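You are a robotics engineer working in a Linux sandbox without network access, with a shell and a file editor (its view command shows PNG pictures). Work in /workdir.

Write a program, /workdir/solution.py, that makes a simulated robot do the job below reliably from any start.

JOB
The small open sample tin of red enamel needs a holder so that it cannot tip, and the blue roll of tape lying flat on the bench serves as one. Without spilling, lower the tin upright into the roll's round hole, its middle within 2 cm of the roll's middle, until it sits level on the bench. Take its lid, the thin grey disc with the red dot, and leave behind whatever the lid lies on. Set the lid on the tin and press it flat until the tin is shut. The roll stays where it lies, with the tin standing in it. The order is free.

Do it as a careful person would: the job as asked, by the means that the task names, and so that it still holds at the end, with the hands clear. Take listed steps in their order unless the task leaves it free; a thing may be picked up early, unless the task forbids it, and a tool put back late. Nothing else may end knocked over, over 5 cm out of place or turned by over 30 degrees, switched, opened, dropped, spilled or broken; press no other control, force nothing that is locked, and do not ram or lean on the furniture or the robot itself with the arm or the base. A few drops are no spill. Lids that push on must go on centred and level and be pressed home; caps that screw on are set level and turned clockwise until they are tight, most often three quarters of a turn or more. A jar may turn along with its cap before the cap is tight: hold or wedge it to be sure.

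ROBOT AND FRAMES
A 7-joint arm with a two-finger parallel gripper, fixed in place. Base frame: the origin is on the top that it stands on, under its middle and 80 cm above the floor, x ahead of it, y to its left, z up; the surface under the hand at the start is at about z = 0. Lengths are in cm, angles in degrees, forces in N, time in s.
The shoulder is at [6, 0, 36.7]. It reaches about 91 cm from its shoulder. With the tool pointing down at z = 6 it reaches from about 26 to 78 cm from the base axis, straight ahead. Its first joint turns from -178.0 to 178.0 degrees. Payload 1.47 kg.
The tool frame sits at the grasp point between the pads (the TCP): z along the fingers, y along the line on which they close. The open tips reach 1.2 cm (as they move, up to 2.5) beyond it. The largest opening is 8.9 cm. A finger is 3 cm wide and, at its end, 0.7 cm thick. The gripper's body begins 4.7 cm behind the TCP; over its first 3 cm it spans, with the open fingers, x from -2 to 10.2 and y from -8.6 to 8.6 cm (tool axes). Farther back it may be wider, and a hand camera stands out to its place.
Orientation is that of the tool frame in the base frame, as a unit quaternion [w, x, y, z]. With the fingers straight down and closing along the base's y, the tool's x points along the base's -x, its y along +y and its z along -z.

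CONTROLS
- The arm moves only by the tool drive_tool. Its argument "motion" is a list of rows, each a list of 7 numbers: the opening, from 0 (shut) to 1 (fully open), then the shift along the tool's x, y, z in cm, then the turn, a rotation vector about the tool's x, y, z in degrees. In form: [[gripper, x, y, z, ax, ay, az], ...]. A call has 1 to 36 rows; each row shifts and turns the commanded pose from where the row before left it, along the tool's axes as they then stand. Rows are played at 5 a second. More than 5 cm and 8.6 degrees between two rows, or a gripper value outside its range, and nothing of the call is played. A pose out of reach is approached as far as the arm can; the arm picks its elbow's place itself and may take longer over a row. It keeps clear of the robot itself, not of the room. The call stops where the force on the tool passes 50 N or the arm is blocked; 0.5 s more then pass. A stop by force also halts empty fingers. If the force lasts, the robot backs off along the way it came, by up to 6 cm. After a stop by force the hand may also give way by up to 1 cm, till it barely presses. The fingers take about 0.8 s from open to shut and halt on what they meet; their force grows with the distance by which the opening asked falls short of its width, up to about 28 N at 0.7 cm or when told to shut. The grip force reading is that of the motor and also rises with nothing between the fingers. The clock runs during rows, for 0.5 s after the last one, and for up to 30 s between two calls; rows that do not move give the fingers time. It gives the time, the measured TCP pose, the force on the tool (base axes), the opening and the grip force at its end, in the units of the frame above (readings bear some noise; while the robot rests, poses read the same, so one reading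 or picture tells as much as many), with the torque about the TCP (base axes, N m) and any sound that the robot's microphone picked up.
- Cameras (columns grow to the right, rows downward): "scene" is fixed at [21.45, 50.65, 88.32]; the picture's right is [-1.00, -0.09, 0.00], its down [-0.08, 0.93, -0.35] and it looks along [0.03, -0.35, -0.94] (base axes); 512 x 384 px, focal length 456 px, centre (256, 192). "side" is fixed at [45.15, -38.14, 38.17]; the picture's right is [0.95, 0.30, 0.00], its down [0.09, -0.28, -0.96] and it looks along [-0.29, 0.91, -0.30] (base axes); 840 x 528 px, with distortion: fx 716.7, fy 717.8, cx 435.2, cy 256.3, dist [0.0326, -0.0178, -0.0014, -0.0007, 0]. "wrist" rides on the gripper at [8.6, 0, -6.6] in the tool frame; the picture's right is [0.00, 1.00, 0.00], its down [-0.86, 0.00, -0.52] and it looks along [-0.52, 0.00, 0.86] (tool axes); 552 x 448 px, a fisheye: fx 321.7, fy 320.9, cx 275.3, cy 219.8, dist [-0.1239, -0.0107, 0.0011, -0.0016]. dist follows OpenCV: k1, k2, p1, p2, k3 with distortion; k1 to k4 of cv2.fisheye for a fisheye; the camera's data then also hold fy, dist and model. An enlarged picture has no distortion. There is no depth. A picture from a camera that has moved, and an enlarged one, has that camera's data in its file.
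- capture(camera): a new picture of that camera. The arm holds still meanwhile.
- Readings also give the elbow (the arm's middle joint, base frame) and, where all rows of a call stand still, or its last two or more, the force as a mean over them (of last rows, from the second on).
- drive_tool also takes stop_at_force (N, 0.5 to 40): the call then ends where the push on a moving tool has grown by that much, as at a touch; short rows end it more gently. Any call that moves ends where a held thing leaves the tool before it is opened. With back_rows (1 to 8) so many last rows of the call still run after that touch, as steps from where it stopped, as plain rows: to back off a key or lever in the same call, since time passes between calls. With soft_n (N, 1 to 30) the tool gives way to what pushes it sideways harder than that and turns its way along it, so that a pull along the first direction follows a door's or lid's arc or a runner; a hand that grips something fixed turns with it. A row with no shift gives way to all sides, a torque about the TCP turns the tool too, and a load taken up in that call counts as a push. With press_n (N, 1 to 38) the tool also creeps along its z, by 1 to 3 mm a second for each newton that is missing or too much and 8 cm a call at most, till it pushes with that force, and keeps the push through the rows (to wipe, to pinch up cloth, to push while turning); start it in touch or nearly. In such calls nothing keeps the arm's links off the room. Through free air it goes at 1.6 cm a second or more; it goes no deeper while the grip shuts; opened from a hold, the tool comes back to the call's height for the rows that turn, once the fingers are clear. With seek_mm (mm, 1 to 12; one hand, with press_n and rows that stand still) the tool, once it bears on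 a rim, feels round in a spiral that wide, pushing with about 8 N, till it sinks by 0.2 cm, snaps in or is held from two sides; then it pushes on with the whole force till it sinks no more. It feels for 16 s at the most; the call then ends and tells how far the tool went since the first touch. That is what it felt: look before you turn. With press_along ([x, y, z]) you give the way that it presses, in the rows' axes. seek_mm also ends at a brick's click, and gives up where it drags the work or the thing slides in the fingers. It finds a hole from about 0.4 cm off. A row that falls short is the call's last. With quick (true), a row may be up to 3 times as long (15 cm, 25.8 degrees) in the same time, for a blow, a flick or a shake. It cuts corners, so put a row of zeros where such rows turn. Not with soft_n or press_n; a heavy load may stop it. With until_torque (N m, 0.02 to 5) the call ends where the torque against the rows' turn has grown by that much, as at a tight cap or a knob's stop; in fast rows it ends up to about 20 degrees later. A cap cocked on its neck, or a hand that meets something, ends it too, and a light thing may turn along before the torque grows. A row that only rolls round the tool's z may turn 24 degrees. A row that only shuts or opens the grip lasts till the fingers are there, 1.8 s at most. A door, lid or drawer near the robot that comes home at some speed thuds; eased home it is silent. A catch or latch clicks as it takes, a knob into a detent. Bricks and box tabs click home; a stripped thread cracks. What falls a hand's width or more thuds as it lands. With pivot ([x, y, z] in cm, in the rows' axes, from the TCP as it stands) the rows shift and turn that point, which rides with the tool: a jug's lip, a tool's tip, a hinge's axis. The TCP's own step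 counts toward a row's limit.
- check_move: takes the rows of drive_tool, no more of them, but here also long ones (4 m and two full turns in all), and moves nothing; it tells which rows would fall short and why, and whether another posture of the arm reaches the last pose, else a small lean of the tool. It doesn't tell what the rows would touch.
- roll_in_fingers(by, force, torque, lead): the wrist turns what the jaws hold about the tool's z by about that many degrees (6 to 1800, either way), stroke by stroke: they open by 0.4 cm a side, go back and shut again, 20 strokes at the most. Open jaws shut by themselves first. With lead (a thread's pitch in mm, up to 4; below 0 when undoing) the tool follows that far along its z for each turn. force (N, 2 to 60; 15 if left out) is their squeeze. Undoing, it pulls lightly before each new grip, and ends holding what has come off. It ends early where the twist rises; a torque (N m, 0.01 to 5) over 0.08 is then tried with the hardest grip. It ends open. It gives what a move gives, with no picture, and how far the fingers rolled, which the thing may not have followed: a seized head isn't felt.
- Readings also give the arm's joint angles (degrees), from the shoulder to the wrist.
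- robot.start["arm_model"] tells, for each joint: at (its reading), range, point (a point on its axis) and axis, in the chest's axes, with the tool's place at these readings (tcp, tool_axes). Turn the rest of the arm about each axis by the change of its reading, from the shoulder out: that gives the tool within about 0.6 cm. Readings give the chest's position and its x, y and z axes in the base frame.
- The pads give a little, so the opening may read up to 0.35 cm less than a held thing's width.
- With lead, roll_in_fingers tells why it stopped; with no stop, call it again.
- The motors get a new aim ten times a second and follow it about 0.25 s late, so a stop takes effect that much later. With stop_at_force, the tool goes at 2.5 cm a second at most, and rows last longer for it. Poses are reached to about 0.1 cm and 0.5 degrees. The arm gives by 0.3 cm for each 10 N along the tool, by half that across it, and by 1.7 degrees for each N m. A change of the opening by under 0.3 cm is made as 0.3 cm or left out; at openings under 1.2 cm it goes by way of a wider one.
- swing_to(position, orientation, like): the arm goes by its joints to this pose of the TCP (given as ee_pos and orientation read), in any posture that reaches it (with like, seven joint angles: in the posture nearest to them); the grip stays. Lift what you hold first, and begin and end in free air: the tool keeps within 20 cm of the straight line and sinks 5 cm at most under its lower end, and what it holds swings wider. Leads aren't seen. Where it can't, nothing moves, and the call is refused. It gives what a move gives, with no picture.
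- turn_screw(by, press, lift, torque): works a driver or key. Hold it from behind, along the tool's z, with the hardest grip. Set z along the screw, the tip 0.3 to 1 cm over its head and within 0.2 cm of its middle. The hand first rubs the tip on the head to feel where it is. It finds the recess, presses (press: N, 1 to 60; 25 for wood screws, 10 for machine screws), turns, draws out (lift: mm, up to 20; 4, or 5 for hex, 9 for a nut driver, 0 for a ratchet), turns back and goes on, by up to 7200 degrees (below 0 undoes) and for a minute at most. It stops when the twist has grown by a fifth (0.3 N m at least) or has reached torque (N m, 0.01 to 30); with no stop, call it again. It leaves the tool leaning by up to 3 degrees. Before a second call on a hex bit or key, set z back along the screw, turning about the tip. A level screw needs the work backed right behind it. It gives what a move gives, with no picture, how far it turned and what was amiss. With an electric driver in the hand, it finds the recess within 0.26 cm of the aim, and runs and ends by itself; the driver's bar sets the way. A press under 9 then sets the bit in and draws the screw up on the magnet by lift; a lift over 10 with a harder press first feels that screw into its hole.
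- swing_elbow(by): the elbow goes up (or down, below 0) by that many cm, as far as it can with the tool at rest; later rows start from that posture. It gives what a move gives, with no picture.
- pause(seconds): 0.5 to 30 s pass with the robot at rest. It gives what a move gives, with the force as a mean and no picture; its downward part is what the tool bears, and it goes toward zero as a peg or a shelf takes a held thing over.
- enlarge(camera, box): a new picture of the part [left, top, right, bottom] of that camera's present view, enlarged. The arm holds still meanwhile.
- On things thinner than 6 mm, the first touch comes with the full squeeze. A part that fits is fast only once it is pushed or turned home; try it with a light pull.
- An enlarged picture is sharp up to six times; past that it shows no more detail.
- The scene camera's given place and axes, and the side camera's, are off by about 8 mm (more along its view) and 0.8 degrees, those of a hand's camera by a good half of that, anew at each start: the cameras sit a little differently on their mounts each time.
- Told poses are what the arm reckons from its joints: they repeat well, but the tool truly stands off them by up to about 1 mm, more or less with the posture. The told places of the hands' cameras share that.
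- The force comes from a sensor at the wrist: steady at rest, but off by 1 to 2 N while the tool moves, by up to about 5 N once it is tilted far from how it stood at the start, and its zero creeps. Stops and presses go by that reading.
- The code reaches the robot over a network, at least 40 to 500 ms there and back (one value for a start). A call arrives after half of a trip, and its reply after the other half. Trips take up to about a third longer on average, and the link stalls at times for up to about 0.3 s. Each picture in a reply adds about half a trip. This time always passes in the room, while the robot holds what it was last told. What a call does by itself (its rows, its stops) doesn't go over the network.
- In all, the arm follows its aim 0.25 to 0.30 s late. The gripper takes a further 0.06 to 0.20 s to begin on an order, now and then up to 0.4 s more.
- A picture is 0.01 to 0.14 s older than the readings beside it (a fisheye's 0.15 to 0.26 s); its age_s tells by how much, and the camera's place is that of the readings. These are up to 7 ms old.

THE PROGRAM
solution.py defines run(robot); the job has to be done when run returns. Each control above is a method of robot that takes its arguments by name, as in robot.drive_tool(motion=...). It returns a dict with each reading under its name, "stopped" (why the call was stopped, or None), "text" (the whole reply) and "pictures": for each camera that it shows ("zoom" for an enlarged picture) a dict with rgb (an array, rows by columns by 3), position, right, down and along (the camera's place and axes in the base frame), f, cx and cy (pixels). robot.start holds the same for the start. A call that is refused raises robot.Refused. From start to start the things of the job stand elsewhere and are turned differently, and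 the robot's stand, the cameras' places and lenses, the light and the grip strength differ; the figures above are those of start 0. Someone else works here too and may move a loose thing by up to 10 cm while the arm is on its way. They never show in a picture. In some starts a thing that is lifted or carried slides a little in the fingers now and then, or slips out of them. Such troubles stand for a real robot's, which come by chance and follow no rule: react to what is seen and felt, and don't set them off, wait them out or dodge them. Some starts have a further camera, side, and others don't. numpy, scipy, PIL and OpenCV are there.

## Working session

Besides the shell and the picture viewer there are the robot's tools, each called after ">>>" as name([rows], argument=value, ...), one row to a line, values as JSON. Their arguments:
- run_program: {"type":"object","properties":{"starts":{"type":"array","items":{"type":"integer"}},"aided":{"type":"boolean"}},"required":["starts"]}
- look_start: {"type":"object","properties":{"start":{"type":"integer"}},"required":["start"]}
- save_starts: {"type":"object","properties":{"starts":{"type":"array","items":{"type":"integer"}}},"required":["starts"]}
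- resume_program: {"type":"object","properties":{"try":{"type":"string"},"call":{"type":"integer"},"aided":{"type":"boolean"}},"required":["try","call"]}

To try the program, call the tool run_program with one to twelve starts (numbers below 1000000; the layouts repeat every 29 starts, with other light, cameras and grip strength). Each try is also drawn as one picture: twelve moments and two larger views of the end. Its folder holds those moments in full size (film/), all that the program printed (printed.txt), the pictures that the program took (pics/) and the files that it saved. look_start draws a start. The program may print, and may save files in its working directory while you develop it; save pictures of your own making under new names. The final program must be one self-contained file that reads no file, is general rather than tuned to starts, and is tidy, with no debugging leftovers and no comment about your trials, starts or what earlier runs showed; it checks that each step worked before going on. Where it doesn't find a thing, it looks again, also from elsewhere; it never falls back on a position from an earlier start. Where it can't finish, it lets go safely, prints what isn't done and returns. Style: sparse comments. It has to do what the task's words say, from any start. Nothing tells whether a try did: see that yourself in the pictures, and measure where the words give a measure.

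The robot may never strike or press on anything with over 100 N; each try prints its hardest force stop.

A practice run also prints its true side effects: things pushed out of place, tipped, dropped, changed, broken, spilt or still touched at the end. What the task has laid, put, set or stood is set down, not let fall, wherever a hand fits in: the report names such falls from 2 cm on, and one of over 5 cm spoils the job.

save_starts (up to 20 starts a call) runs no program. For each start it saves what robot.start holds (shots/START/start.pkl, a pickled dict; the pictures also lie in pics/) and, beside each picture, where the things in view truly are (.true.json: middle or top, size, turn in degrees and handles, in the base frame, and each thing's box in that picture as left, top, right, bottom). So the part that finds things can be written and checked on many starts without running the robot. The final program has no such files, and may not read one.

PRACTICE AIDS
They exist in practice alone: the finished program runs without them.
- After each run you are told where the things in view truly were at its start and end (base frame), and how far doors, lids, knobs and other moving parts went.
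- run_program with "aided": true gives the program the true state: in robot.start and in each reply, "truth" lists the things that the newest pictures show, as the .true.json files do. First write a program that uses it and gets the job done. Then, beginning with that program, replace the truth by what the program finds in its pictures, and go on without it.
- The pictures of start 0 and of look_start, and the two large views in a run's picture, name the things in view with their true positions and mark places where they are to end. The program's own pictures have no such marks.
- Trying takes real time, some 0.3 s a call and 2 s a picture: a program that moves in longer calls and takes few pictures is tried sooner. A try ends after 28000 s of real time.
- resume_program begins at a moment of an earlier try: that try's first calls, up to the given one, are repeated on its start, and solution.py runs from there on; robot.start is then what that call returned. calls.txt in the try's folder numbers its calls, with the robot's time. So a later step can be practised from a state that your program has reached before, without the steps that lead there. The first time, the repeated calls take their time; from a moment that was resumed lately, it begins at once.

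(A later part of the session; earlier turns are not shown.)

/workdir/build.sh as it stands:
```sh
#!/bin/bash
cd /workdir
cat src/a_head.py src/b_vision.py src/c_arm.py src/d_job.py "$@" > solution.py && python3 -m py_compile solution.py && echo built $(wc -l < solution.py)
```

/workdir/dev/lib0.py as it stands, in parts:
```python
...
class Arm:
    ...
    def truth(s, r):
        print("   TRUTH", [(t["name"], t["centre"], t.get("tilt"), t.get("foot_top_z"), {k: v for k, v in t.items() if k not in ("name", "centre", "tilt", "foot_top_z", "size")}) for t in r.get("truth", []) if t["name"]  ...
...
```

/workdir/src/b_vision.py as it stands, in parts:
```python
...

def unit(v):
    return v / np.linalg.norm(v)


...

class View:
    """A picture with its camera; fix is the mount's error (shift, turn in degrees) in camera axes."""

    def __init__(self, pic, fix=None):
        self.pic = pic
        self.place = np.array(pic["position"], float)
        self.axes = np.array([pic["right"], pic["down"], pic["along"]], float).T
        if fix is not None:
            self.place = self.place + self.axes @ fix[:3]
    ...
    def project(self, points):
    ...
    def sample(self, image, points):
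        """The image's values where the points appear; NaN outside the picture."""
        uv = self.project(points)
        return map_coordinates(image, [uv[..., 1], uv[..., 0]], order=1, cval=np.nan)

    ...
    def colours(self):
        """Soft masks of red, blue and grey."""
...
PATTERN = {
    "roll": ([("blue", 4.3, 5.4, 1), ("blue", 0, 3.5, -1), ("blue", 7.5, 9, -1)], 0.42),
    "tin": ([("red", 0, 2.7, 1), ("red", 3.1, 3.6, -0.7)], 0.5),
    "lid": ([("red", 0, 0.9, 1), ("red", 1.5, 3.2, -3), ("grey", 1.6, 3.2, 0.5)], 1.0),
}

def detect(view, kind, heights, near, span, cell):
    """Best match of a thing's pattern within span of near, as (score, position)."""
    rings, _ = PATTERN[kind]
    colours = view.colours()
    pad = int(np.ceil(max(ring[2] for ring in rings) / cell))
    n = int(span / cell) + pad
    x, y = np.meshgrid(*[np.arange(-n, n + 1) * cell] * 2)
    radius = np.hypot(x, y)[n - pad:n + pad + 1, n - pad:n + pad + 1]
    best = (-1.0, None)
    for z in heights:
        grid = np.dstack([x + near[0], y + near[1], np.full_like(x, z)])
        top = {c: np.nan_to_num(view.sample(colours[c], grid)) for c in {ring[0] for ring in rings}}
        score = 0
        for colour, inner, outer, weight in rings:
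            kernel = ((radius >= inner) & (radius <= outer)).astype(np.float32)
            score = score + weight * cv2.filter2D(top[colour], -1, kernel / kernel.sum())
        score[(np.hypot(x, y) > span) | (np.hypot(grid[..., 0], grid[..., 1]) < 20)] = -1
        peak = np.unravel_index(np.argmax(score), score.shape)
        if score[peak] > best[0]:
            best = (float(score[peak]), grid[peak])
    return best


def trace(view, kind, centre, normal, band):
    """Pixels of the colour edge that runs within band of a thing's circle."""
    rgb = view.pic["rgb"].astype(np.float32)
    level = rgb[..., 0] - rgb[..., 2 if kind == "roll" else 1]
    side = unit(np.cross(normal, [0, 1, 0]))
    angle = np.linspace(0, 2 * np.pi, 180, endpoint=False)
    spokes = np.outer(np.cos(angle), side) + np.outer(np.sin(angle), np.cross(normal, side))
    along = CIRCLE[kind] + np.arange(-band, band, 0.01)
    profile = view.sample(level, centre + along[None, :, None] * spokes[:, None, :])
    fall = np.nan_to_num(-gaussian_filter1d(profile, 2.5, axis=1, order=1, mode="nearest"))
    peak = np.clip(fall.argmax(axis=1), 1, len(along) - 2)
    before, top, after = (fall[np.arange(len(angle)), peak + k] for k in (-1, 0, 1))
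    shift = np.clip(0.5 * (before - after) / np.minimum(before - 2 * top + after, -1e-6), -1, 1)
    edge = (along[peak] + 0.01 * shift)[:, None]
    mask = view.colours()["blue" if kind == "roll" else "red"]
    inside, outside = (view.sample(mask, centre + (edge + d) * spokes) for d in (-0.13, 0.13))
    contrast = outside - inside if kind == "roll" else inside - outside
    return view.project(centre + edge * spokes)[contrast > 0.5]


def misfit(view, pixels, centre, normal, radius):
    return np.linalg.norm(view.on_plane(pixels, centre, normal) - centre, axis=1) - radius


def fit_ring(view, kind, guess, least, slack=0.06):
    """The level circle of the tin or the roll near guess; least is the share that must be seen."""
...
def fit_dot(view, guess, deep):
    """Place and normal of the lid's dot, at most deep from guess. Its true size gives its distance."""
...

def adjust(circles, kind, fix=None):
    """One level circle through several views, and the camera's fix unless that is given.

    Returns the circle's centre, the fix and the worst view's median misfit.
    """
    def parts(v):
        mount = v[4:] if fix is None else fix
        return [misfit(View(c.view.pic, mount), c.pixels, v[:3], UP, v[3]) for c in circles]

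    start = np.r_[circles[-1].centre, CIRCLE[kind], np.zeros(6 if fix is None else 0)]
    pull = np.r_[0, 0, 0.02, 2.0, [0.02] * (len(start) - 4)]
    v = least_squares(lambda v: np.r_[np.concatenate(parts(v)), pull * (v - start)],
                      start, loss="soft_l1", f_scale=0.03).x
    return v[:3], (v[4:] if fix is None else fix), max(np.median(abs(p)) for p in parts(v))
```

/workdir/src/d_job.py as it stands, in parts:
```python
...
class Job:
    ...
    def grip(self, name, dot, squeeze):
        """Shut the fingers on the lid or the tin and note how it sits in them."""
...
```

>>> resume_program(try="runs/009_start31", call=13)

```text
start 31: the program ran to its end; ended at 31 s after 8 calls; force stops 0; side effects: none; picture: runs/010_start31/film.png
truly, at the start (base frame, cm): small enamel tin middle [67.7, 12.6, 3.6], turned 42.0 degrees; paint bench middle [28.3, -14.1, -40.0], turned 135.0 degrees; masking tape middle [37.2, 24.7, 1.3], turned 135.0 degrees; lid middle [22.6, 48.1, 6.4], turned 135.0 degrees; dial middle [22.6, 48.1, 4.8], turned to 0.0 degrees (shut 0.0, open 355.0); kitchen timer middle [22.6, 48.1, 1.7], turned 135.0 degrees
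truly, at the end (base frame, cm): small enamel tin middle [67.7, 12.6, 3.6], turned 42.0 degrees; paint bench middle [28.3, -14.1, -40.0], turned 135.0 degrees; masking tape middle [37.2, 24.7, 1.3], turned 135.0 degrees; lid middle [22.6, 48.1, 6.4], turned 135.0 degrees; dial middle [22.6, 48.1, 4.8], turned to 0.0 degrees (shut 0.0, open 355.0); kitchen timer middle [22.6, 48.1, 1.7], turned 135.0 degrees; spray cup middle [34.5, -12.3, 6.0], turned 135.0 degrees
truly, parts that move: dial turns from 0 (shut) to 355 (open) degrees: 0 at the start, 0 to 0 on the way, 0 at the end
[43.3, 3.9, 8.8, 145.5, 118.3, -7.7, -106.8] [37.24, 24.87, 17.14] ['stopped', 'text', 't', 'ee_pos', 'orientation', 'force', 'mean force', 'wrist_torque', 'gripper_width', 'grip_force', 'joint angles', 'elbow', "joints allow a turn about the tool's z of", 'chest position', 'chest axes', 'pictures', 'arm_model']
rise -> would fall short: row 1, 2, 3 (row 1: the arm can't take that pose from this posture; short by 1.1 cm and 0.0 degrees; another posture of the arm reaches the last pose)
unlean -> every row is in reach
unlean fine -> every row is in reach
lean -> every row is in reach
both -> would fall short: row 1, 2, 3, 4, 5 (row 1: the arm can't take that pose from this posture; short by 0.6 cm and 2.0 degrees; another posture of the arm reaches the last pose)
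3.799999999999997 [39.5, -1.4, -0.6, 164.6, 1.6, -10.6, -1.2] [37.27, 24.84, 17.13] t: 30.4
ee_pos: [37.27, 24.84, 17.13]
orientation: [-0.077, 0.917, 0.32, 0.223]
force: [-0.1, 0.2, 0.4]
wrist_torque: [-0.03, 0.01, -0.01]
gripper_width: 8.88
grip_force: 0.1
joint angles: [39.5, -1.4, -0.6, 164.6, 1.6, -10.6, -1.2]
elbow: [9.49, 2.79, 66.1]
chest position: [-0.01, -0.01, 36.7]
ches
unlean -> every row is in reach
lean -> every row is in reach
```

```bash
cd /workdir && python3 - <<'E'
import glob,re,ast,numpy as np
for d in sorted(glob.glob('runs/00[789]_start*'),key=lambda x:int(x.split('start')[-1])):
    pos={}; out=[]; grip=set()
    for l in open(d+'/trace.txt'):
        if 'grip<take_lid' in l or 'jaws<take_lid' in l and ' w 7.' in l: grip.add('lid')
        if 'grip<take_tin' in l: grip.add('small enamel tin')
        m=re.match(r'\s+TRUE (.*) \((\[.*\]), (.*)\)',l)
        if m and m[1] not in grip:
            p=np.array(ast.literal_eval(m[2])); pos.setdefault(m[1],p)
            if np.linalg.norm(p-pos[m[1]])>0.25: out.append((m[1],pos[m[1]].tolist(),p.tolist())); pos[m[1]]=p
    if out: print(d,out)
E
```

```text
runs/008_start15 [('small enamel tin', [63.4, 19.9, 3.6], [63.7, 19.9, 3.5]), ('small enamel tin', [63.7, 19.9, 3.5], [63.4, 19.9, 3.6])]
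runs/008_start20 [('masking tape', [48.0, 18.7, 1.3], [47.9, 19.0, 1.3])]
```

```bash
cd /workdir && mkdir -p old && cp -r src old/src_v1 && cat > src/a_head.py <<'E'
"""Shut the enamel tin with its lid, then stand it in the roll of tape.

The lid goes on first, so that the tin is never carried open. Lengths are in cm.
"""
from collections import namedtuple

import cv2
import numpy as np
from scipy.ndimage import gaussian_filter1d, map_coordinates
from scipy.optimize import least_squares
from scipy.spatial.transform import Rotation

UP = np.array([0.0, 0.0, 1.0])

# Each thing is measured by one coloured circle: the lid's dot, the tin's mouth, the roll's core.
CIRCLE = {"lid": 1.10, "tin": 2.94, "roll": 4.11}
CIRCLE_Z = {"tin": 6.75, "roll": 2.53}
OUTER = {"tin": 3.6, "roll": 5.6, "support": 3.3}
SEAT_Z = 7.3
DOT_OVER_LID = 0.24
DOT_OVER_TIN = 7.42
CARRY_Z = DOT_OVER_TIN + CIRCLE_Z["roll"] + 1.0


class Unfinished(Exception):
    """The job cannot go on."""


class Again(Exception):
    """The present step has to be begun anew."""


class Slipped(Again):
    """The held thing has left the fingers."""


def unit(v):
    return v / np.linalg.norm(v)


def flat(a, b):
    return float(np.hypot(a[0] - b[0], a[1] - b[1]))


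def at(p, z):
    return np.array([p[0], p[1], z], float)


def ahead(heading):
    return np.array([np.cos(np.radians(heading)), np.sin(np.radians(heading)), 0])


def slant(normal):
    return float(np.degrees(np.arccos(np.clip(normal[2], -1, 1))))


def pitch(normal, heading):
    return float(np.degrees(np.arcsin(normal @ ahead(heading))))


def wrap(angle):
    return (angle + 180) % 360 - 180
E
python3 - <<'E'
p='/workdir/src/b_vision.py'; s=open(p).read()
a=s.index("def unit(v):"); b=s.index("class View:")
s=s[:a]+s[b:]
s=s.replace('''def detect(view, kind, heights, near, span, cell):
    """Best match of a thing's pattern within span of near, as (score, position)."""
    rings, _ = PATTERN[kind]''','''def detect(view, kind, z, near, span, cell):
    """Where a thing's pattern matches best at height z within span of near, or None."""
    rings, least = PATTERN[kind]''')
a=s.index("    best = (-1.0, None)"); b=s.index("def trace(")
s=s[:a]+'''    grid = np.dstack([x + near[0], y + near[1], np.full_like(x, z)])
    top = {c: np.nan_to_num(view.sample(colours[c], grid)) for c in {ring[0] for ring in rings}}
    score = 0
    for colour, inner, outer, weight in rings:
        kernel = ((radius >= inner) & (radius <= outer)).astype(np.float32)
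        score = score + weight * cv2.filter2D(top[colour], -1, kernel / kernel.sum())
    score[(np.hypot(x, y) > span) | (np.hypot(grid[..., 0], grid[..., 1]) < 20)] = -1
    peak = np.unravel_index(np.argmax(score), score.shape)
    return grid[peak] if score[peak] > least else None


'''+s[b:]
a=s.index("def adjust(")
s=s[:a]+'''def fit_mount(circles, kind):
    """The hand camera's fix that makes several views of one circle agree, and the worst misfit."""
    def parts(v):
        centre = at(v[6:], CIRCLE_Z[kind])
        return [misfit(View(c.view.pic, v[:6]), c.pixels, centre, UP, CIRCLE[kind]) for c in circles]

    v = least_squares(lambda v: np.r_[np.concatenate(parts(v)), 0.05 * v[:6]],
                      np.r_[np.zeros(6), circles[-1].centre[:2]], loss="soft_l1", f_scale=0.03).x
    return v[:6], at(v[6:], CIRCLE_Z[kind]), max(np.median(abs(p)) for p in parts(v))


def merge_dots(far, near):
    """The middle of a level dot from two views."""
    def misfits(v):
        return np.r_[np.concatenate([misfit(c.view, c.pixels, v[:3], UP, v[3]) for c in (far, near)]),
                     2 * (v[3] - CIRCLE["lid"])]

    both = least_squares(misfits, np.r_[near.centre, CIRCLE["lid"]], loss="soft_l1", f_scale=0.03).x
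    return (both[:3] + near.centre) / 2
'''
open(p,'w').write(s)
E
cat > src/c_arm.py <<'E'


# ---------------------------------------------------------------- arm

FULL_OPENING = 8.87
PAD_HALF = 1.45
TIP_PINCH = 1.90
TIP_SHUT = 2.45
NEAREST = 26


def frame(heading, lean):
    """Tool axes with the camera toward heading and the fingers leaning that way."""
    return Rotation.from_euler("ZY", [heading, -lean], degrees=True).as_matrix() @ np.diag([1.0, -1, -1])


class Arm:
    """Moves the tool by position, heading and lean, and keeps track of the commanded pose."""

    def __init__(self, robot):
        self.robot = robot
        self.now = robot.start
        self.opening = 1.0
        self.held = None
        self.heard = ""
        model = self.now["arm_model"]
        joints = np.array(model["point"])
        self.shoulder = np.array(self.now["chest position"]) + joints[1]
        self.span = np.linalg.norm(joints[3] - joints[1]) + np.linalg.norm(joints[5] - joints[3])
        self.hand_length = float((model["tcp"] - joints[5]) @ model["tool_axes"][2])
        self.hand_offset = np.sqrt(np.sum((model["tcp"] - joints[5]) ** 2) - self.hand_length**2)
        self.resync()

    @property
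    def tcp(self):
        return np.array(self.now["ee_pos"], float)

    @property
    def axes(self):
        return Rotation.from_quat(np.roll(self.now["orientation"], -1)).as_matrix()

    @property
    def force(self):
        return np.array(self.now.get("mean force", self.now["force"]), float)

    def resync(self):
        self.p, self.R = self.tcp, self.axes
        joints = self.now["joint angles"]
        rolled = self.bearing(self.p) - joints[4] - joints[6]
        self.heading = rolled + wrap(np.degrees(np.arctan2(self.R[0, 1], -self.R[1, 1])) - rolled)
        self.lean = float(np.degrees(np.arcsin(self.R[2, 0])))

    def aim(self, pose):
        self.p, self.R, self.heading, self.lean = pose[:3], frame(*pose[3:]), pose[3], pose[4]

    def bearing(self, p):
        return float(np.degrees(np.arctan2(p[1] - self.shoulder[1], p[0] - self.shoulder[0])))

    def reaches(self, p, lean, margin=1.5):
        s, c = np.sin(np.radians(lean)), np.cos(np.radians(lean))
        out = flat(p, self.shoulder) - self.hand_length * s - self.hand_offset * c
        up = p[2] + self.hand_length * c - self.hand_offset * s - self.shoulder[2]
        return np.hypot(out, up) < self.span - margin

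    def nearest(self, p, lean):
        """The point nearest to p, on its bearing, that the tool reaches at this lean."""
        out = ahead(self.bearing(p))
        p = p + max(NEAREST - flat(p, self.shoulder), 0) * out
        while not self.reaches(p, lean) and flat(p, self.shoulder) > NEAREST + 1:
            p = p - 0.5 * out
        return p

    def lean_for(self, *points):
        """The least lean with which all points are reached."""
        for margin in (1.5, 0.5):
            for lean in (0, *range(10, 48, 3)):
                if all(self.reaches(p, lean, margin) for p in points):
                    return lean
        raise Unfinished("a thing lies out of the arm's reach")

    def take_in(self, reply):
        self.now = reply
        self.heard += str(reply.get("heard", ""))
        if self.held and (reply["grip_force"] < 4 or reply["gripper_width"] < 6.3):
            name, self.held = self.held, None
            if reply["stopped"]:
                self.resync()
            raise Slipped(f"the {name} slipped out of the fingers")

    def play(self, rows, **options):
        motion = [[self.opening, *map(float, row)] for row in rows]
        self.take_in(self.robot.drive_tool(motion=motion, **options))
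        return self.now["stopped"]

    def jaws(self, width, rows=2):
        self.opening = float(np.clip(width / FULL_OPENING, 0, 1))
        self.play([np.zeros(6)] * rows)

    def let_go(self, width):
        self.held = None
        self.jaws(width, 3)
        self.jaws(FULL_OPENING)

    def move(self, goal, heading=None, lean=None, step=3.5, touch=None, may_swing=True):
        """Go straight to a pose. With touch (N) the move ends at contact; tells whether it did."""
        start = np.r_[self.p, self.heading, self.lean]
        end = np.r_[goal, self.heading if heading is None else heading, self.lean if lean is None else lean]
        way = end - start
        count = int(np.ceil(max(np.linalg.norm(way[:3]) / step,
                                (np.hypot(*way[3:]) + 0.5) / min(7.5, 3 * max(step, 1)))))
        speed = np.ones(count) if touch or count < 3 else np.r_[0.3, 0.7, np.ones(count - 1), 0.7, 0.3]
        path = start + np.outer(np.cumsum(speed) / speed.sum(), way)
        options = {"stop_at_force": touch} if touch else {}
        for first in range(0, len(path), 34):
            rows = []
            for pose in path[first:first + 34]:
                turn = Rotation.from_matrix(self.R.T @ frame(*pose[3:])).as_rotvec(degrees=True)
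                rows.append(np.r_[self.R.T @ (pose[:3] - self.p), turn])
                self.aim(pose)
            stopped = self.play(rows + [np.zeros(6)] * (0 if touch else 2), **options)
            if stopped and touch:
                self.aim(start + way * (way[:3] @ (self.tcp - start[:3])) / max(way[:3] @ way[:3], 0.01))
                return True
            behind = np.linalg.norm(self.tcp - self.p)
            if stopped or behind > 1.0 or Rotation.from_matrix(self.R.T @ self.axes).magnitude() > 0.07:
                self.resync()
                if stopped or not may_swing or self.held == "tin" or self.p[2] < 10:
                    raise Again("a move fell short")
                self.swing(self.nearest(self.p + 6 * UP, self.lean), self.heading, self.lean)
                return self.move(goal, *end[3:], step, touch, may_swing=False)
            if behind > 0.3:
                self.p = self.tcp
        return False

    def swing(self, goal, heading, lean):
        """Go by the joints to a pose, into the posture with the elbow up and the forearm untwisted."""
        bearing = self.bearing(goal)
        self.take_in(self.robot.swing_to(
            position=goal.tolist(), like=[bearing, 0, 0, 125, 0, 45, wrap(bearing - heading)],
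            orientation=np.roll(Rotation.from_matrix(frame(heading, lean)).as_quat(), 1).tolist()))
        self.resync()
        if np.linalg.norm(self.tcp - goal) < 0.5:
            self.aim(np.r_[goal, self.heading + wrap(heading - self.heading), lean])

    def shove(self, goal, count=1):
        """A short move in contact, where the tool stays behind its command."""
        stopped = self.play([np.r_[self.R.T @ (goal - self.p) / count, 0, 0, 0]] * count)
        self.p = goal
        if stopped:
            self.resync()
            raise Again("a push was cut short")

    def settle(self, goal):
        """Go to a near point and take out what the joints' friction leaves over."""
        self.move(goal, step=1.0)
        for _ in range(2):
            error = goal - self.tcp
            if np.hypot(*error[:2]) < 0.06 and abs(error[2]) < 0.12:
                break
            self.move(self.p + 0.7 * error, step=1.0)

    def rise(self, z, step=2.0):
        if self.p[2] < z - 0.15:
            self.move(at(self.p, z), step=step)

    def travel(self, goal, heading, lean):
        """Go to a pose without sinking on the way, and round the arm's own stand."""
        self.rise(min(goal[2], self.p[2] + 8), 3.5)
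        level = max(goal[2], min(self.p[2], 20))
        if abs(self.bearing(goal) - self.bearing(self.p)) > 80:
            between = (self.bearing(goal) + self.bearing(self.p)) / 2
            self.move(at(self.shoulder + 42 * ahead(between), max(level, 28)), between, 0)
        if level > goal[2] + 0.05 and flat(goal, self.p) > 8 and self.reaches(at(goal, level), lean):
            self.move(at(goal, level), heading, lean)
        self.move(goal, heading, lean)

    def unfold(self):
        """Rise and turn the hand camera outward."""
        self.rise(34, 3.5)
        heading = self.bearing(self.p)
        goal = at(self.shoulder + 42 * ahead(heading), 34)
        try:
            self.swing(goal, heading, 0)
        except self.robot.Refused:
            self.move(goal, heading, 0)
E
cat > src/d_job.py <<'E'


# ---------------------------------------------------------------- eyes

class Eyes:
    """Finds and measures the things, and remembers where they were last seen."""

    def __init__(self, robot, arm):
        self.robot, self.arm = robot, arm
        self.fix = None
        self.lens = robot.start["pictures"]["wrist"]
        told = View(self.lens)
        self.mount = arm.axes.T @ (told.place - arm.tcp), arm.axes.T @ told.axes
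        scene = View(robot.start["pictures"]["scene"])
        found = {kind: self.spot(scene, kind) for kind in CIRCLE}
        self.known = {kind: place for kind, place in found.items() if place is not None}

    def capture(self, camera):
        pic = self.robot.capture(camera=camera)["pictures"][camera]
        return View(pic, self.fix if camera == "wrist" else None)

    def enlarge(self, centre, radius):
        arm = self.arm
        right, down, along = (arm.axes @ self.mount[1]).T
        view = View(dict(self.lens, position=arm.tcp + arm.axes @ self.mount[0],
                         right=right, down=down, along=along), self.fix)
        uv = view.project(np.array([centre + radius * ahead(a) for a in range(0, 360, 20)]))
        half = max(np.ptp(uv, axis=0).max() / 2, 46)
        middle = np.clip((uv.max(axis=0) + uv.min(axis=0)) / 2, 30, view.size - 30)
        box = np.r_[np.maximum(middle - half, 0), np.minimum(middle + half, view.size)]
        reply = self.robot.enlarge(camera="wrist", box=[int(v) for v in box])
        return View(reply["pictures"]["zoom"], self.fix)

    def spot(self, view, kind, near=None, span=None):
        """Rough place of a thing in a whole picture, or None."""
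        if near is None:
            near, span = (self.arm.shoulder, 95) if view.place[2] > 60 else (view.place, 1.3 * view.place[2])
        for z in (7.0, 3.3, 0.3, 10.0) if kind == "lid" else (CIRCLE_Z[kind],):
            place = detect(view, kind, z, near, span, 0.3 if span > 20 else 0.15)
            if place is not None:
                return place
        return None

    def follow(self, kind):
        """Look near where a thing was, without moving; tells whether it was seen."""
        for camera in ("wrist", "scene"):
            found = self.spot(self.capture(camera), kind, self.known[kind], 14)
            if found is not None:
                self.known[kind] = found
                return True
        return False

    def measure(self, kind, guess, deep=2.5, least=0.4):
        """A thing's circle from an enlarged hand picture, or None."""
        if kind == "lid":
            return fit_dot(self.enlarge(guess, 3.0), guess, deep)
        view = self.enlarge(guess, CIRCLE[kind] + 1.5)
        return fit_ring(view, kind, guess, least, 0.15 if self.fix is None else 0.06)

    def place(self, kind):
        """Where a thing is; if that is not known, look for it from more and more places."""
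        if kind in self.known:
            return self.known[kind]
        arm = self.arm
        middle = np.mean([arm.bearing(p) for p in (*self.known.values(), arm.p)])
        for out, turn in ((0, 0), (50, 0), (42, -35), (42, 35), (65, 20), (65, -20), (45, -70), (45, 70)):
            if out:
                heading, lean = float(np.clip(middle + turn, -100, 100)), 15 * (out > 45)
                arm.rise(20)
                arm.move(arm.nearest(at(arm.p, 32), arm.lean))
                arm.travel(arm.nearest(at(arm.shoulder + out * ahead(heading), 32), lean), heading, lean)
            for camera in ("scene", "wrist"):
                found = self.spot(self.capture(camera), kind)
                if found is not None:
                    self.known[kind] = found
                    return found
        raise Unfinished(f"the {kind} was not found")

    def study(self, kind, least=0.4):
        """Go over a thing, following it if it has moved, and measure it."""
        arm = self.arm
        for turn in (0, 0, 30, -30, 60, -60):
            guess = self.place(kind)
            heading = arm.bearing(guess)
            goal = at(guess - 4 * ahead(heading), max(guess[2] + 11, 17))
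            lean = arm.lean_for(arm.nearest(goal, 31))
            arm.travel(arm.nearest(goal, lean), heading + (0 if lean else turn), lean)
            if not self.follow(kind):
                del self.known[kind]
            elif flat(self.known[kind], guess) < 5:
                circle = self.measure(kind, self.known[kind], 9, least)
                if circle:
                    self.known[kind] = circle.centre
                    return circle
        del self.known[kind]
        raise Again(f"the {kind} could not be measured")

    def calibrate(self, choice):
        """Find how the hand camera really sits, from views all round the tin or the roll."""
        arm = self.arm
        kind = sorted(CIRCLE_Z, key=lambda k: abs(flat(self.place(k), arm.shoulder) - 50))[choice]
        circles = [self.study(kind)]
        centre, bearing = self.known[kind], arm.bearing(self.known[kind])
        for turn, back, z in ((-85, 2, 15), (0, 2, 15), (85, 2, 15), (0, -3, 26)):
            arm.move(arm.nearest(at(centre - back * ahead(bearing + turn), z), 0), bearing + turn, 0)
            view = self.enlarge(centre, CIRCLE[kind] + 2.5)
            found = detect(view, kind, centre[2], centre, 2.5, 0.1)
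            circles.append(found is not None and fit_ring(view, kind, found, 0.4, 0.15))
        if not all(circles):
            raise Again(f"the {kind} was not seen from all sides")
        fix, centre, worst = fit_mount(circles, kind)
        if worst > 0.06:
            raise Again(f"the views of the {kind} do not agree")
        self.fix, self.known[kind] = fix, centre


# ---------------------------------------------------------------- job

class Job:
    def __init__(self, robot):
        self.robot = robot
        self.arm = Arm(robot)
        self.eyes = Eyes(robot, self.arm)
        self.known = self.eyes.known
        self.covered = self.shut = self.housed = False
        self.presses = 0
        self.origin = self.dot_in_hand = self.skew = None

    # ---- holding

    def heading_at(self, place, lean, *others):
        """The heading nearest to straight out at which the fingers clear the other things."""
        bearing = self.arm.bearing(place)

        def merit(turn):
            out, side = ahead(bearing + turn), ahead(bearing + turn + 90)
            fingers = [place + x * out + y * side for x in (-1.6, 0, 1.6) for y in (-6.2, -4.4, 4.4, 6.2)]
            gaps = [flat(f, self.known[k]) - OUTER[k] for f in fingers for k in others if k in self.known]
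            return min(gaps + [2.0]) - abs(turn) / 150

        return bearing + max(range(-15, 16, 15) if abs(lean) > 8 else range(-90, 91, 15), key=merit)

    def look_closer(self, first):
        """Measure the dot again from the present pose; returns its middle and the lid's axis."""
        second = self.eyes.measure("lid", first.centre)
        if not second or np.linalg.norm(second.centre - first.centre) > 0.7:
            raise Again("the lid has moved")
        level = slant(second.normal) < 5
        self.known["lid"] = merge_dots(first, second) if level else second.centre
        return self.known["lid"], UP if level else second.normal

    def grip(self, name, dot, width):
        """Shut the fingers on the lid or the tin and note how it sits in them."""
        arm = self.arm
        arm.jaws(7.55)
        arm.jaws(width, 4)
        if not (6.7 < arm.now["gripper_width"] < 7.4 and arm.now["grip_force"] > 6):
            raise Again(f"the {name} was not gripped")
        arm.held, self.origin = name, (dot, arm.heading)
        self.dot_in_hand, self.skew = arm.axes.T @ (dot - arm.tcp), np.zeros(3)
        normal = self.in_hand().normal
        if slant(normal) < 2.5:
            self.skew = arm.axes.T @ (UP - normal)

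    def in_hand(self):
        """Measure the dot of the lid, loose or on its tin, in the fingers."""
        arm = self.arm
        for sag in (0, 2.5):
            dot = self.eyes.measure("lid", arm.tcp + arm.axes @ self.dot_in_hand - sag * UP)
            if dot:
                self.dot_in_hand = arm.axes.T @ (dot.centre - arm.tcp)
                return dot._replace(normal=unit(dot.normal + arm.axes @ self.skew))
        raise Again(f"the {arm.held} is not seen in the fingers")

    def level(self):
        """Lean the hand until the held thing is level; returns its dot."""
        arm = self.arm
        dot = self.in_hand()
        for _ in range(2):
            if abs(pitch(dot.normal, arm.heading)) > 1.5:
                lean = arm.lean + pitch(dot.normal, arm.heading)
                arm.move(dot.centre - frame(arm.heading, lean) @ self.dot_in_hand, lean=lean, step=1.0)
                dot = self.in_hand()
        if slant(dot.normal) > 7:
            raise Again(f"the {arm.held} has turned in the fingers")
        return dot

    def hold_at(self, goal, heading, touch=None):
        """Bring the held dot to a point, rising first; tells whether a touch ended the move."""
        goal = goal - frame(heading, self.arm.lean) @ self.dot_in_hand
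        self.arm.rise(goal[2], 1.0)
        return self.arm.move(goal, heading, step=2.0, touch=touch)

    def set_down(self, place, tall, clear):
        """Lower the held thing's base, tall below its dot, on to place; tells whether it got there."""
        arm = self.arm
        dot = self.level()
        arm.settle(place + clear * UP - (dot.centre - tall * dot.normal - arm.tcp))
        above = arm.p
        touched = arm.move(above - (clear + 0.45) * UP, step=0.13, touch=2.0)
        dot = self.in_hand()
        miss = dot.centre - tall * dot.normal - place
        if touched and np.hypot(*miss[:2]) < 0.25 + 0.03 * tall and miss[2] < 0.65:
            return True
        arm.move(above + 0.6 * UP, step=0.8)
        return False

    def let_go_safely(self):
        """Set down what the fingers hold, open them and rise."""
        arm = self.arm
        if arm.held:
            dot, heading = self.origin
            if flat(dot, arm.tcp + arm.axes @ self.dot_in_hand) > 0.5:
                self.hold_at(at(dot, max(dot[2] + 2, CARRY_Z)), heading)
            self.known["lid"] = dot
            arm.move(at(arm.p, (dot - arm.axes @ self.dot_in_hand)[2] - 0.5), step=0.2, touch=2.0)
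        arm.let_go(8.0)
        arm.rise(13)

    # ---- the lid

    def take_lid(self):
        arm = self.arm
        tin = self.eyes.place("tin")
        first = self.eyes.study("lid")
        dot = first.centre
        on_bench, on_tin = dot[2] < 1.2, dot[2] > 6 and flat(dot, tin) < 4
        if dot[2] > 3.5 and not on_tin:
            self.known["support"] = dot
        lean = arm.lean_for(dot + 2 * UP, at(dot, 13), at(tin, 9), at(tin, 13))
        heading = self.heading_at(dot, lean, *(OUTER if dot[2] < 3.5 else ["support" if on_tin else "tin"]))

        # The lowest corners of the pads pass the lid's middle by depth.
        t = np.radians(lean)
        depth = 0.14 if dot[2] < 3.5 or on_tin else min(0.5 + PAD_HALF * np.sin(t), 0.75)
        along = min(depth / max(np.tan(t), 1e-6), 2 * PAD_HALF * np.cos(t)) - depth * np.tan(t)
        offset = frame(heading, lean) @ [-PAD_HALF, 0, TIP_PINCH] + (depth + 0.04) * UP + along / 2 * ahead(heading)

        arm.travel(at(dot - offset, max(dot[2] - offset[2] + 2.2, 10.5)), heading, lean)
        dot = self.look_closer(first)[0]
        arm.jaws(8.3)
        arm.settle(dot - offset + 1.3 * UP)
        if on_bench:
            arm.jaws(7.55)
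            if arm.move(arm.p - 1.9 * UP, step=0.12, touch=2.0) and arm.tcp[2] > dot[2] - offset[2] + 0.1:
                raise Again("the fingers met something beside the lid")
            arm.move(arm.p + 0.2 * UP)
        elif arm.move(arm.p - 1.3 * UP, step=0.25, touch=2.5):
            raise Again("the fingers met something beside the lid")
        arm.jaws(7.55)
        empty = arm.force[2]
        self.grip("lid", dot, 6.6)
        arm.move(arm.p + 0.8 * UP, step=0.4)
        if empty - arm.force[2] > 1.4:
            self.covered = on_tin
            raise Again("something came up with the lid")

    def aim_at_tin(self):
        """Bring the lid over the tin; returns the middle of the tin's mouth, or None."""
        arm, eyes = self.arm, self.eyes
        tin = self.known["tin"]
        heading = self.heading_at(tin, arm.lean, "support")
        if not arm.reaches(at(tin, 11.5), arm.lean, 0.5):
            raise Again("the tin is out of reach with this grip")
        self.hold_at(at(tin - 5 * ahead(heading), 11), heading)
        seen = eyes.follow("tin")
        mouth = eyes.measure("tin", self.known["tin"])
        if not (seen or mouth):
            # Whatever lies behind the held lid is hidden from the hand camera.
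            self.hold_at(arm.nearest(at(tin - 14 * ahead(heading), 15), arm.lean), heading)
            if not eyes.follow("tin"):
                del self.known["tin"]
                raise Again("the tin is not where it was")
        if not mouth:
            return None
        self.known["tin"] = mouth.centre
        if flat(mouth.centre, tin) > 3:
            return None
        # The more the hand leans, the more of the mouth the lid hides.
        self.hold_at(at(mouth.centre - (0.3 + 0.07 * arm.lean) * ahead(heading), 9.6), heading)
        again = eyes.measure("tin", mouth.centre, least=0.12)
        return (mouth.centre + again.centre) / 2 if again and flat(again.centre, mouth.centre) < 0.25 else None

    def seat_lid(self):
        arm = self.arm
        for _ in range(6):
            tin = self.aim_at_tin()
            if tin is not None and self.set_down(at(tin, SEAT_Z), DOT_OVER_LID, 1.0):
                break
        else:
            raise Again("the lid could not be set on the tin")
        self.known["lid"] = at(tin, SEAT_Z + DOT_OVER_LID)
        arm.let_go(7.6)
        arm.move(arm.p + 3.5 * UP, step=1.5)
        dot = self.eyes.measure("lid", self.known["lid"])
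        if not dot or flat(dot.centre, tin) > 0.4 or slant(dot.normal) > 5:
            raise Again("the lid does not lie squarely on the tin")
        self.known["lid"], self.covered = dot.centre, True

    def press_lid(self, force):
        """Press the lid's middle with the shut fingers."""
        arm = self.arm
        dot = self.known["lid"]
        lean = arm.lean_for(dot + 1.5 * UP, dot + 6 * UP)
        heading = arm.bearing(dot) if lean else arm.heading
        tip = frame(heading, lean) @ [-PAD_HALF if lean else 0, 0, TIP_SHUT]
        arm.move(dot - tip + 2.5 * UP, heading, lean)
        arm.jaws(0)
        arm.settle(dot - tip + 0.9 * UP)
        zero = arm.force
        if not arm.move(arm.p - 1.5 * UP, step=0.15, touch=2.0):
            raise Again("the fingers did not meet the lid")
        start = arm.p
        for _ in range(16):
            push = arm.force - zero
            if push[2] > force:
                break
            arm.shove(arm.p + 0.012 * at(push, 0) - np.clip(0.025 * (force + 3 - push[2]), 0.08, 0.3) * UP)
        arm.shove(start + 0.5 * UP, 5)
        arm.move(start + 3.5 * UP)
        arm.jaws(FULL_OPENING)

    def shut_tin(self):
        if self.covered:
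            self.covered = self.eyes.study("lid").centre[2] > SEAT_Z - 0.4
            if self.covered:
                self.known["tin"] = at(self.known["lid"], CIRCLE_Z["tin"])
        if not self.covered:
            self.take_lid()
            self.seat_lid()
        self.press_lid(40 if self.presses else 32)
        self.presses += 1
        self.shut = "snap" in self.arm.heard or "click" in self.arm.heard
        # A lid that two presses did not shut is lifted and set on anew.
        self.covered = self.shut or self.presses != 2

    # ---- the tin

    def take_tin(self, first):
        arm = self.arm
        roll, dot = self.known["roll"], first.centre
        lean = arm.lean_for(at(dot, 5), at(dot, 11), at(roll, 5), at(roll, 11))
        heading = self.heading_at(dot, lean, "support")
        arm.travel(dot + 3.6 * UP, heading, lean)
        dot, axis = self.look_closer(first)
        if slant(axis) > 1:
            if not lean:
                toward = np.degrees(np.arctan2(axis[1], axis[0]))
                heading = arm.bearing(dot) + wrap(2 * (toward - arm.bearing(dot))) / 2
            arm.move(dot + 3.6 * axis, heading, lean - pitch(axis, heading))
        arm.settle(dot + 2.6 * axis)
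        if arm.move(arm.p - 4.6 * axis, step=0.4, touch=3.0):
            raise Again("the fingers met something beside the tin")
        self.grip("tin", dot, 6.0)
        arm.move(arm.p + max(CARRY_Z - dot[2], 2.0) * UP, step=0.8)

    def carry_tin(self, goal, heading):
        """Carry the tin slowly, just above the roll's height; tells whether it touched nothing."""
        arm = self.arm
        here = self.level().centre
        support = self.known.get("support")
        gaps = [99] if support is None else [flat(p, support) for p in np.linspace(here, goal, 40)]
        if here[2] < arm.tcp[2] - 0.4 and flat(here, self.known["roll"]) > 9.6 and gaps[0] > 7.4:
            self.origin = at(here, DOT_OVER_TIN), arm.heading
            raise Again("the tin has slid to the fingertips")
        if min(gaps) < 7.4 and self.hold_at(at(goal, support[2] + DOT_OVER_TIN + 1.0), heading, 2.0):
            return False
        return not self.hold_at(at(goal, CARRY_Z), heading, 2.0)

    def aim_at_roll(self):
        """Bring the tin over the roll; returns the middle of the roll's core, or None."""
        arm, roll = self.arm, self.known["roll"]
        if not arm.reaches(at(roll, 9.5), arm.lean, 0.5):
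            raise Again("the roll is out of reach with this grip")
        heading = self.heading_at(roll, arm.lean, "support")
        # A tin that slid down on the way would push the roll, so it is measured again short of it.
        stops = [roll + 10.2 * unit(at(arm.p - roll, 0))] * (flat(arm.p, roll) > 11.5) + [roll]
        if not all(self.carry_tin(stop, heading) for stop in stops):
            return None
        core = self.eyes.measure("roll", roll, least=0.18)
        if core:
            self.known["roll"] = core.centre
            return core.centre if flat(core.centre, roll) < 0.3 else None
        if not self.eyes.follow("roll") or flat(self.known["roll"], roll) < 0.5:
            raise Again("the roll is not seen under the tin")
        return None

    def lower_tin(self):
        arm = self.arm
        shifts = [np.zeros(3)] * 2 + [0.22 * ahead(a) for a in (0, 180, 90, 270)]
        for _ in range(14):
            roll = self.aim_at_roll()
            if roll is None:
                continue
            if self.set_down(at(roll, 0) + shifts.pop(0), DOT_OVER_TIN, CIRCLE_Z["roll"] + 0.45):
                self.known["lid"] = at(roll, DOT_OVER_TIN)
                arm.let_go(8.0)
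                arm.move(at(arm.p, 11), step=1.0)
                return
            if not shifts:
                break
        raise Again("the tin could not be lowered into the roll")

    def house_tin(self):
        """Check whether the tin stands in the roll; if not, put it there."""
        eyes = self.eyes
        if flat(eyes.place("lid"), eyes.place("roll")) > 3:
            eyes.study("roll", least=0.3)
        dot = eyes.study("lid")
        if dot.centre[2] < DOT_OVER_TIN - 2:
            self.covered = self.shut = False
            self.arm.heard, self.presses = "", 0
            self.known.pop("tin", None)
            raise Again("the lid has come off")
        if flat(dot.centre, self.known["roll"]) < 3:
            core = eyes.measure("roll", self.known["roll"], least=0.15) or eyes.study("roll", least=0.15)
            self.housed = (flat(core.centre, dot.centre) < 0.8 and slant(dot.normal) < 4
                           and dot.centre[2] < DOT_OVER_TIN + 0.7)
        if not self.housed:
            self.take_tin(dot)
            self.lower_tin()

    # ---- the whole

    def work(self):
        troubled = False
        self.arm.unfold()
        for attempt in range(24):
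            try:
                if troubled:
                    self.let_go_safely()
                troubled = False
                if self.eyes.fix is None:
                    self.eyes.calibrate(attempt // 2 % 2)
                elif not self.shut and self.presses < 4:
                    self.shut_tin()
                elif not self.housed:
                    self.house_tin()
                else:
                    return
            except (Again, ValueError, self.robot.Refused) as trouble:
                print(f"Beginning the step again: {trouble}.")
                troubled = True
                if isinstance(trouble, Slipped):
                    self.known["lid"] = at(self.arm.tcp, DOT_OVER_TIN)
        raise Unfinished("too many attempts failed")


def run(robot):
    job = Job(robot)
    try:
        job.work()
    except (Unfinished, Again, robot.Refused) as trouble:
        print(f"Giving up: {trouble}.")
        for _ in range(3):
            try:
                job.let_go_safely()
                break
            except (Again, robot.Refused):
                job.arm.resync()
    if not job.shut:
        print("Not done: the lid was not heard to snap shut.")
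    if not job.housed:
        print("Not done: the tin was not seen standing in the roll.")
    if job.shut and job.housed:
        print("Done: the tin is shut and stands in the roll.")
E
cat > dev/z_debug.py <<'E'


import pickle, traceback, time, sys
np.set_printoptions(precision=3, suppress=True, linewidth=200)
_KNOWN = ['stopped', 'text', 't', 'ee_pos', 'orientation', 'force', 'wrist_torque', 'gripper_width', 'grip_force', 'joint angles', 'elbow', "joints allow a turn about the tool's z of", 'chest position', 'chest axes', 'truth', 'pictures', 'mean force']
class _Spy:
    def __init__(s, robot):
        s._r = robot; s.start = robot.start; s.Refused = robot.Refused; s.n = 0; s.log = []; s.truth = {}; s.lines = []
    def __getattr__(s, name):
        def call(**kw):
            f = sys._getframe(1); stack = []
            while f and len(stack) < 9:
                stack.append(f.f_code.co_name); f = f.f_back
            r = getattr(s._r, name)(**kw); s.n += 1
            s.log.append((s.n, name, kw, {k: ({c: {a: b for a, b in p.items() if a != "rgb"} for c, p in v.items()} if k == "pictures" else v) for k, v in r.items()}))
            where = "<".join(x for x in stack if x not in ("play", "run", "_run0", "work", "<module>", "_w", "_run_code", "<genexpr>", "shut_tin", "house_tin") and not x.startswith("_"))
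            if "ee_pos" in r:
                extra = {k: v for k, v in r.items() if k not in _KNOWN and not k.startswith("stopped")}
                s.lines.append(" ".join(map(str, (s.n, where, r["t"], r["ee_pos"], "F", r["force"], "w", r["gripper_width"], r["grip_force"], (r["stopped"] or "")[:50], extra or "", "|", r["wrist_torque"], r["joint angles"]))))
                if (extra and extra != {"heard": "snap"}) or (r["stopped"] and "as much as was asked" not in r["stopped"]): print("   #", s.n, where, r["t"], (r["stopped"] or "")[:70], str(extra)[:150])
            else:
                s.lines.append(f"{s.n} {where} {name} {kw}")
            for t in r.get("truth", []):
                if t["name"] in ("lid", "small enamel tin", "masking tape", "kitchen timer"):
                    v = (t["centre"], t.get("tilt"))
                    if s.truth.get(t["name"]) != v:
                        s.truth[t["name"]] = v; s.lines.append(f"      TRUE {t['name']} {v}")
            return r
        return call
def _fmt(x):
    if isinstance(x, Circle): return f"C({np.round(x.centre, 2)} n{np.round(x.normal[:2], 3)} {len(x.pixels)})"
    if isinstance(x, tuple): return "(" + " ".join(map(_fmt, x)) + ")"
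    if isinstance(x, (float, np.ndarray)): return str(np.round(x, 3))
    return str(x)
_SPY = []
def _say(*w): _SPY[0].lines.append("   >> " + " ".join(map(_fmt, w)))
def _watch(cls, name, extra=lambda self: ""):
    f = getattr(cls, name)
    def _w(self, *a, **k):
        r = f(self, *a, **k); _say(name, *[x for x in a if isinstance(x, str)], r, extra(self)); return r
    setattr(cls, name, _w)
_watch(Eyes, "measure"); _watch(Eyes, "calibrate", lambda s: s.fix); _watch(Eyes, "follow")
_watch(Job, "in_hand", lambda s: s.dot_in_hand); _watch(Job, "look_closer"); _watch(Job, "set_down"); _watch(Job, "aim_at_tin"); _watch(Job, "aim_at_roll")
_fm = fit_mount
def fit_mount(*a):
    r = _fm(*a); _say("fit_mount", a[1], r); return r
_run0 = run
_HOOKS = []
def run(robot):
    spy = _Spy(robot); _SPY[:] = [spy]
    try:
        for h in _HOOKS: h(spy)
        _run0(spy)
    except Exception:
        print(traceback.format_exc())
    finally:
        open("trace.txt", "w").write("\n".join(spy.lines) + "\n")
        pickle.dump(spy.log, open("log.pkl", "wb"))
E
./build.sh dev/z_debug.py; python3 -m pyflakes solution.py 2>/dev/null | head
```

```text
built 947
```

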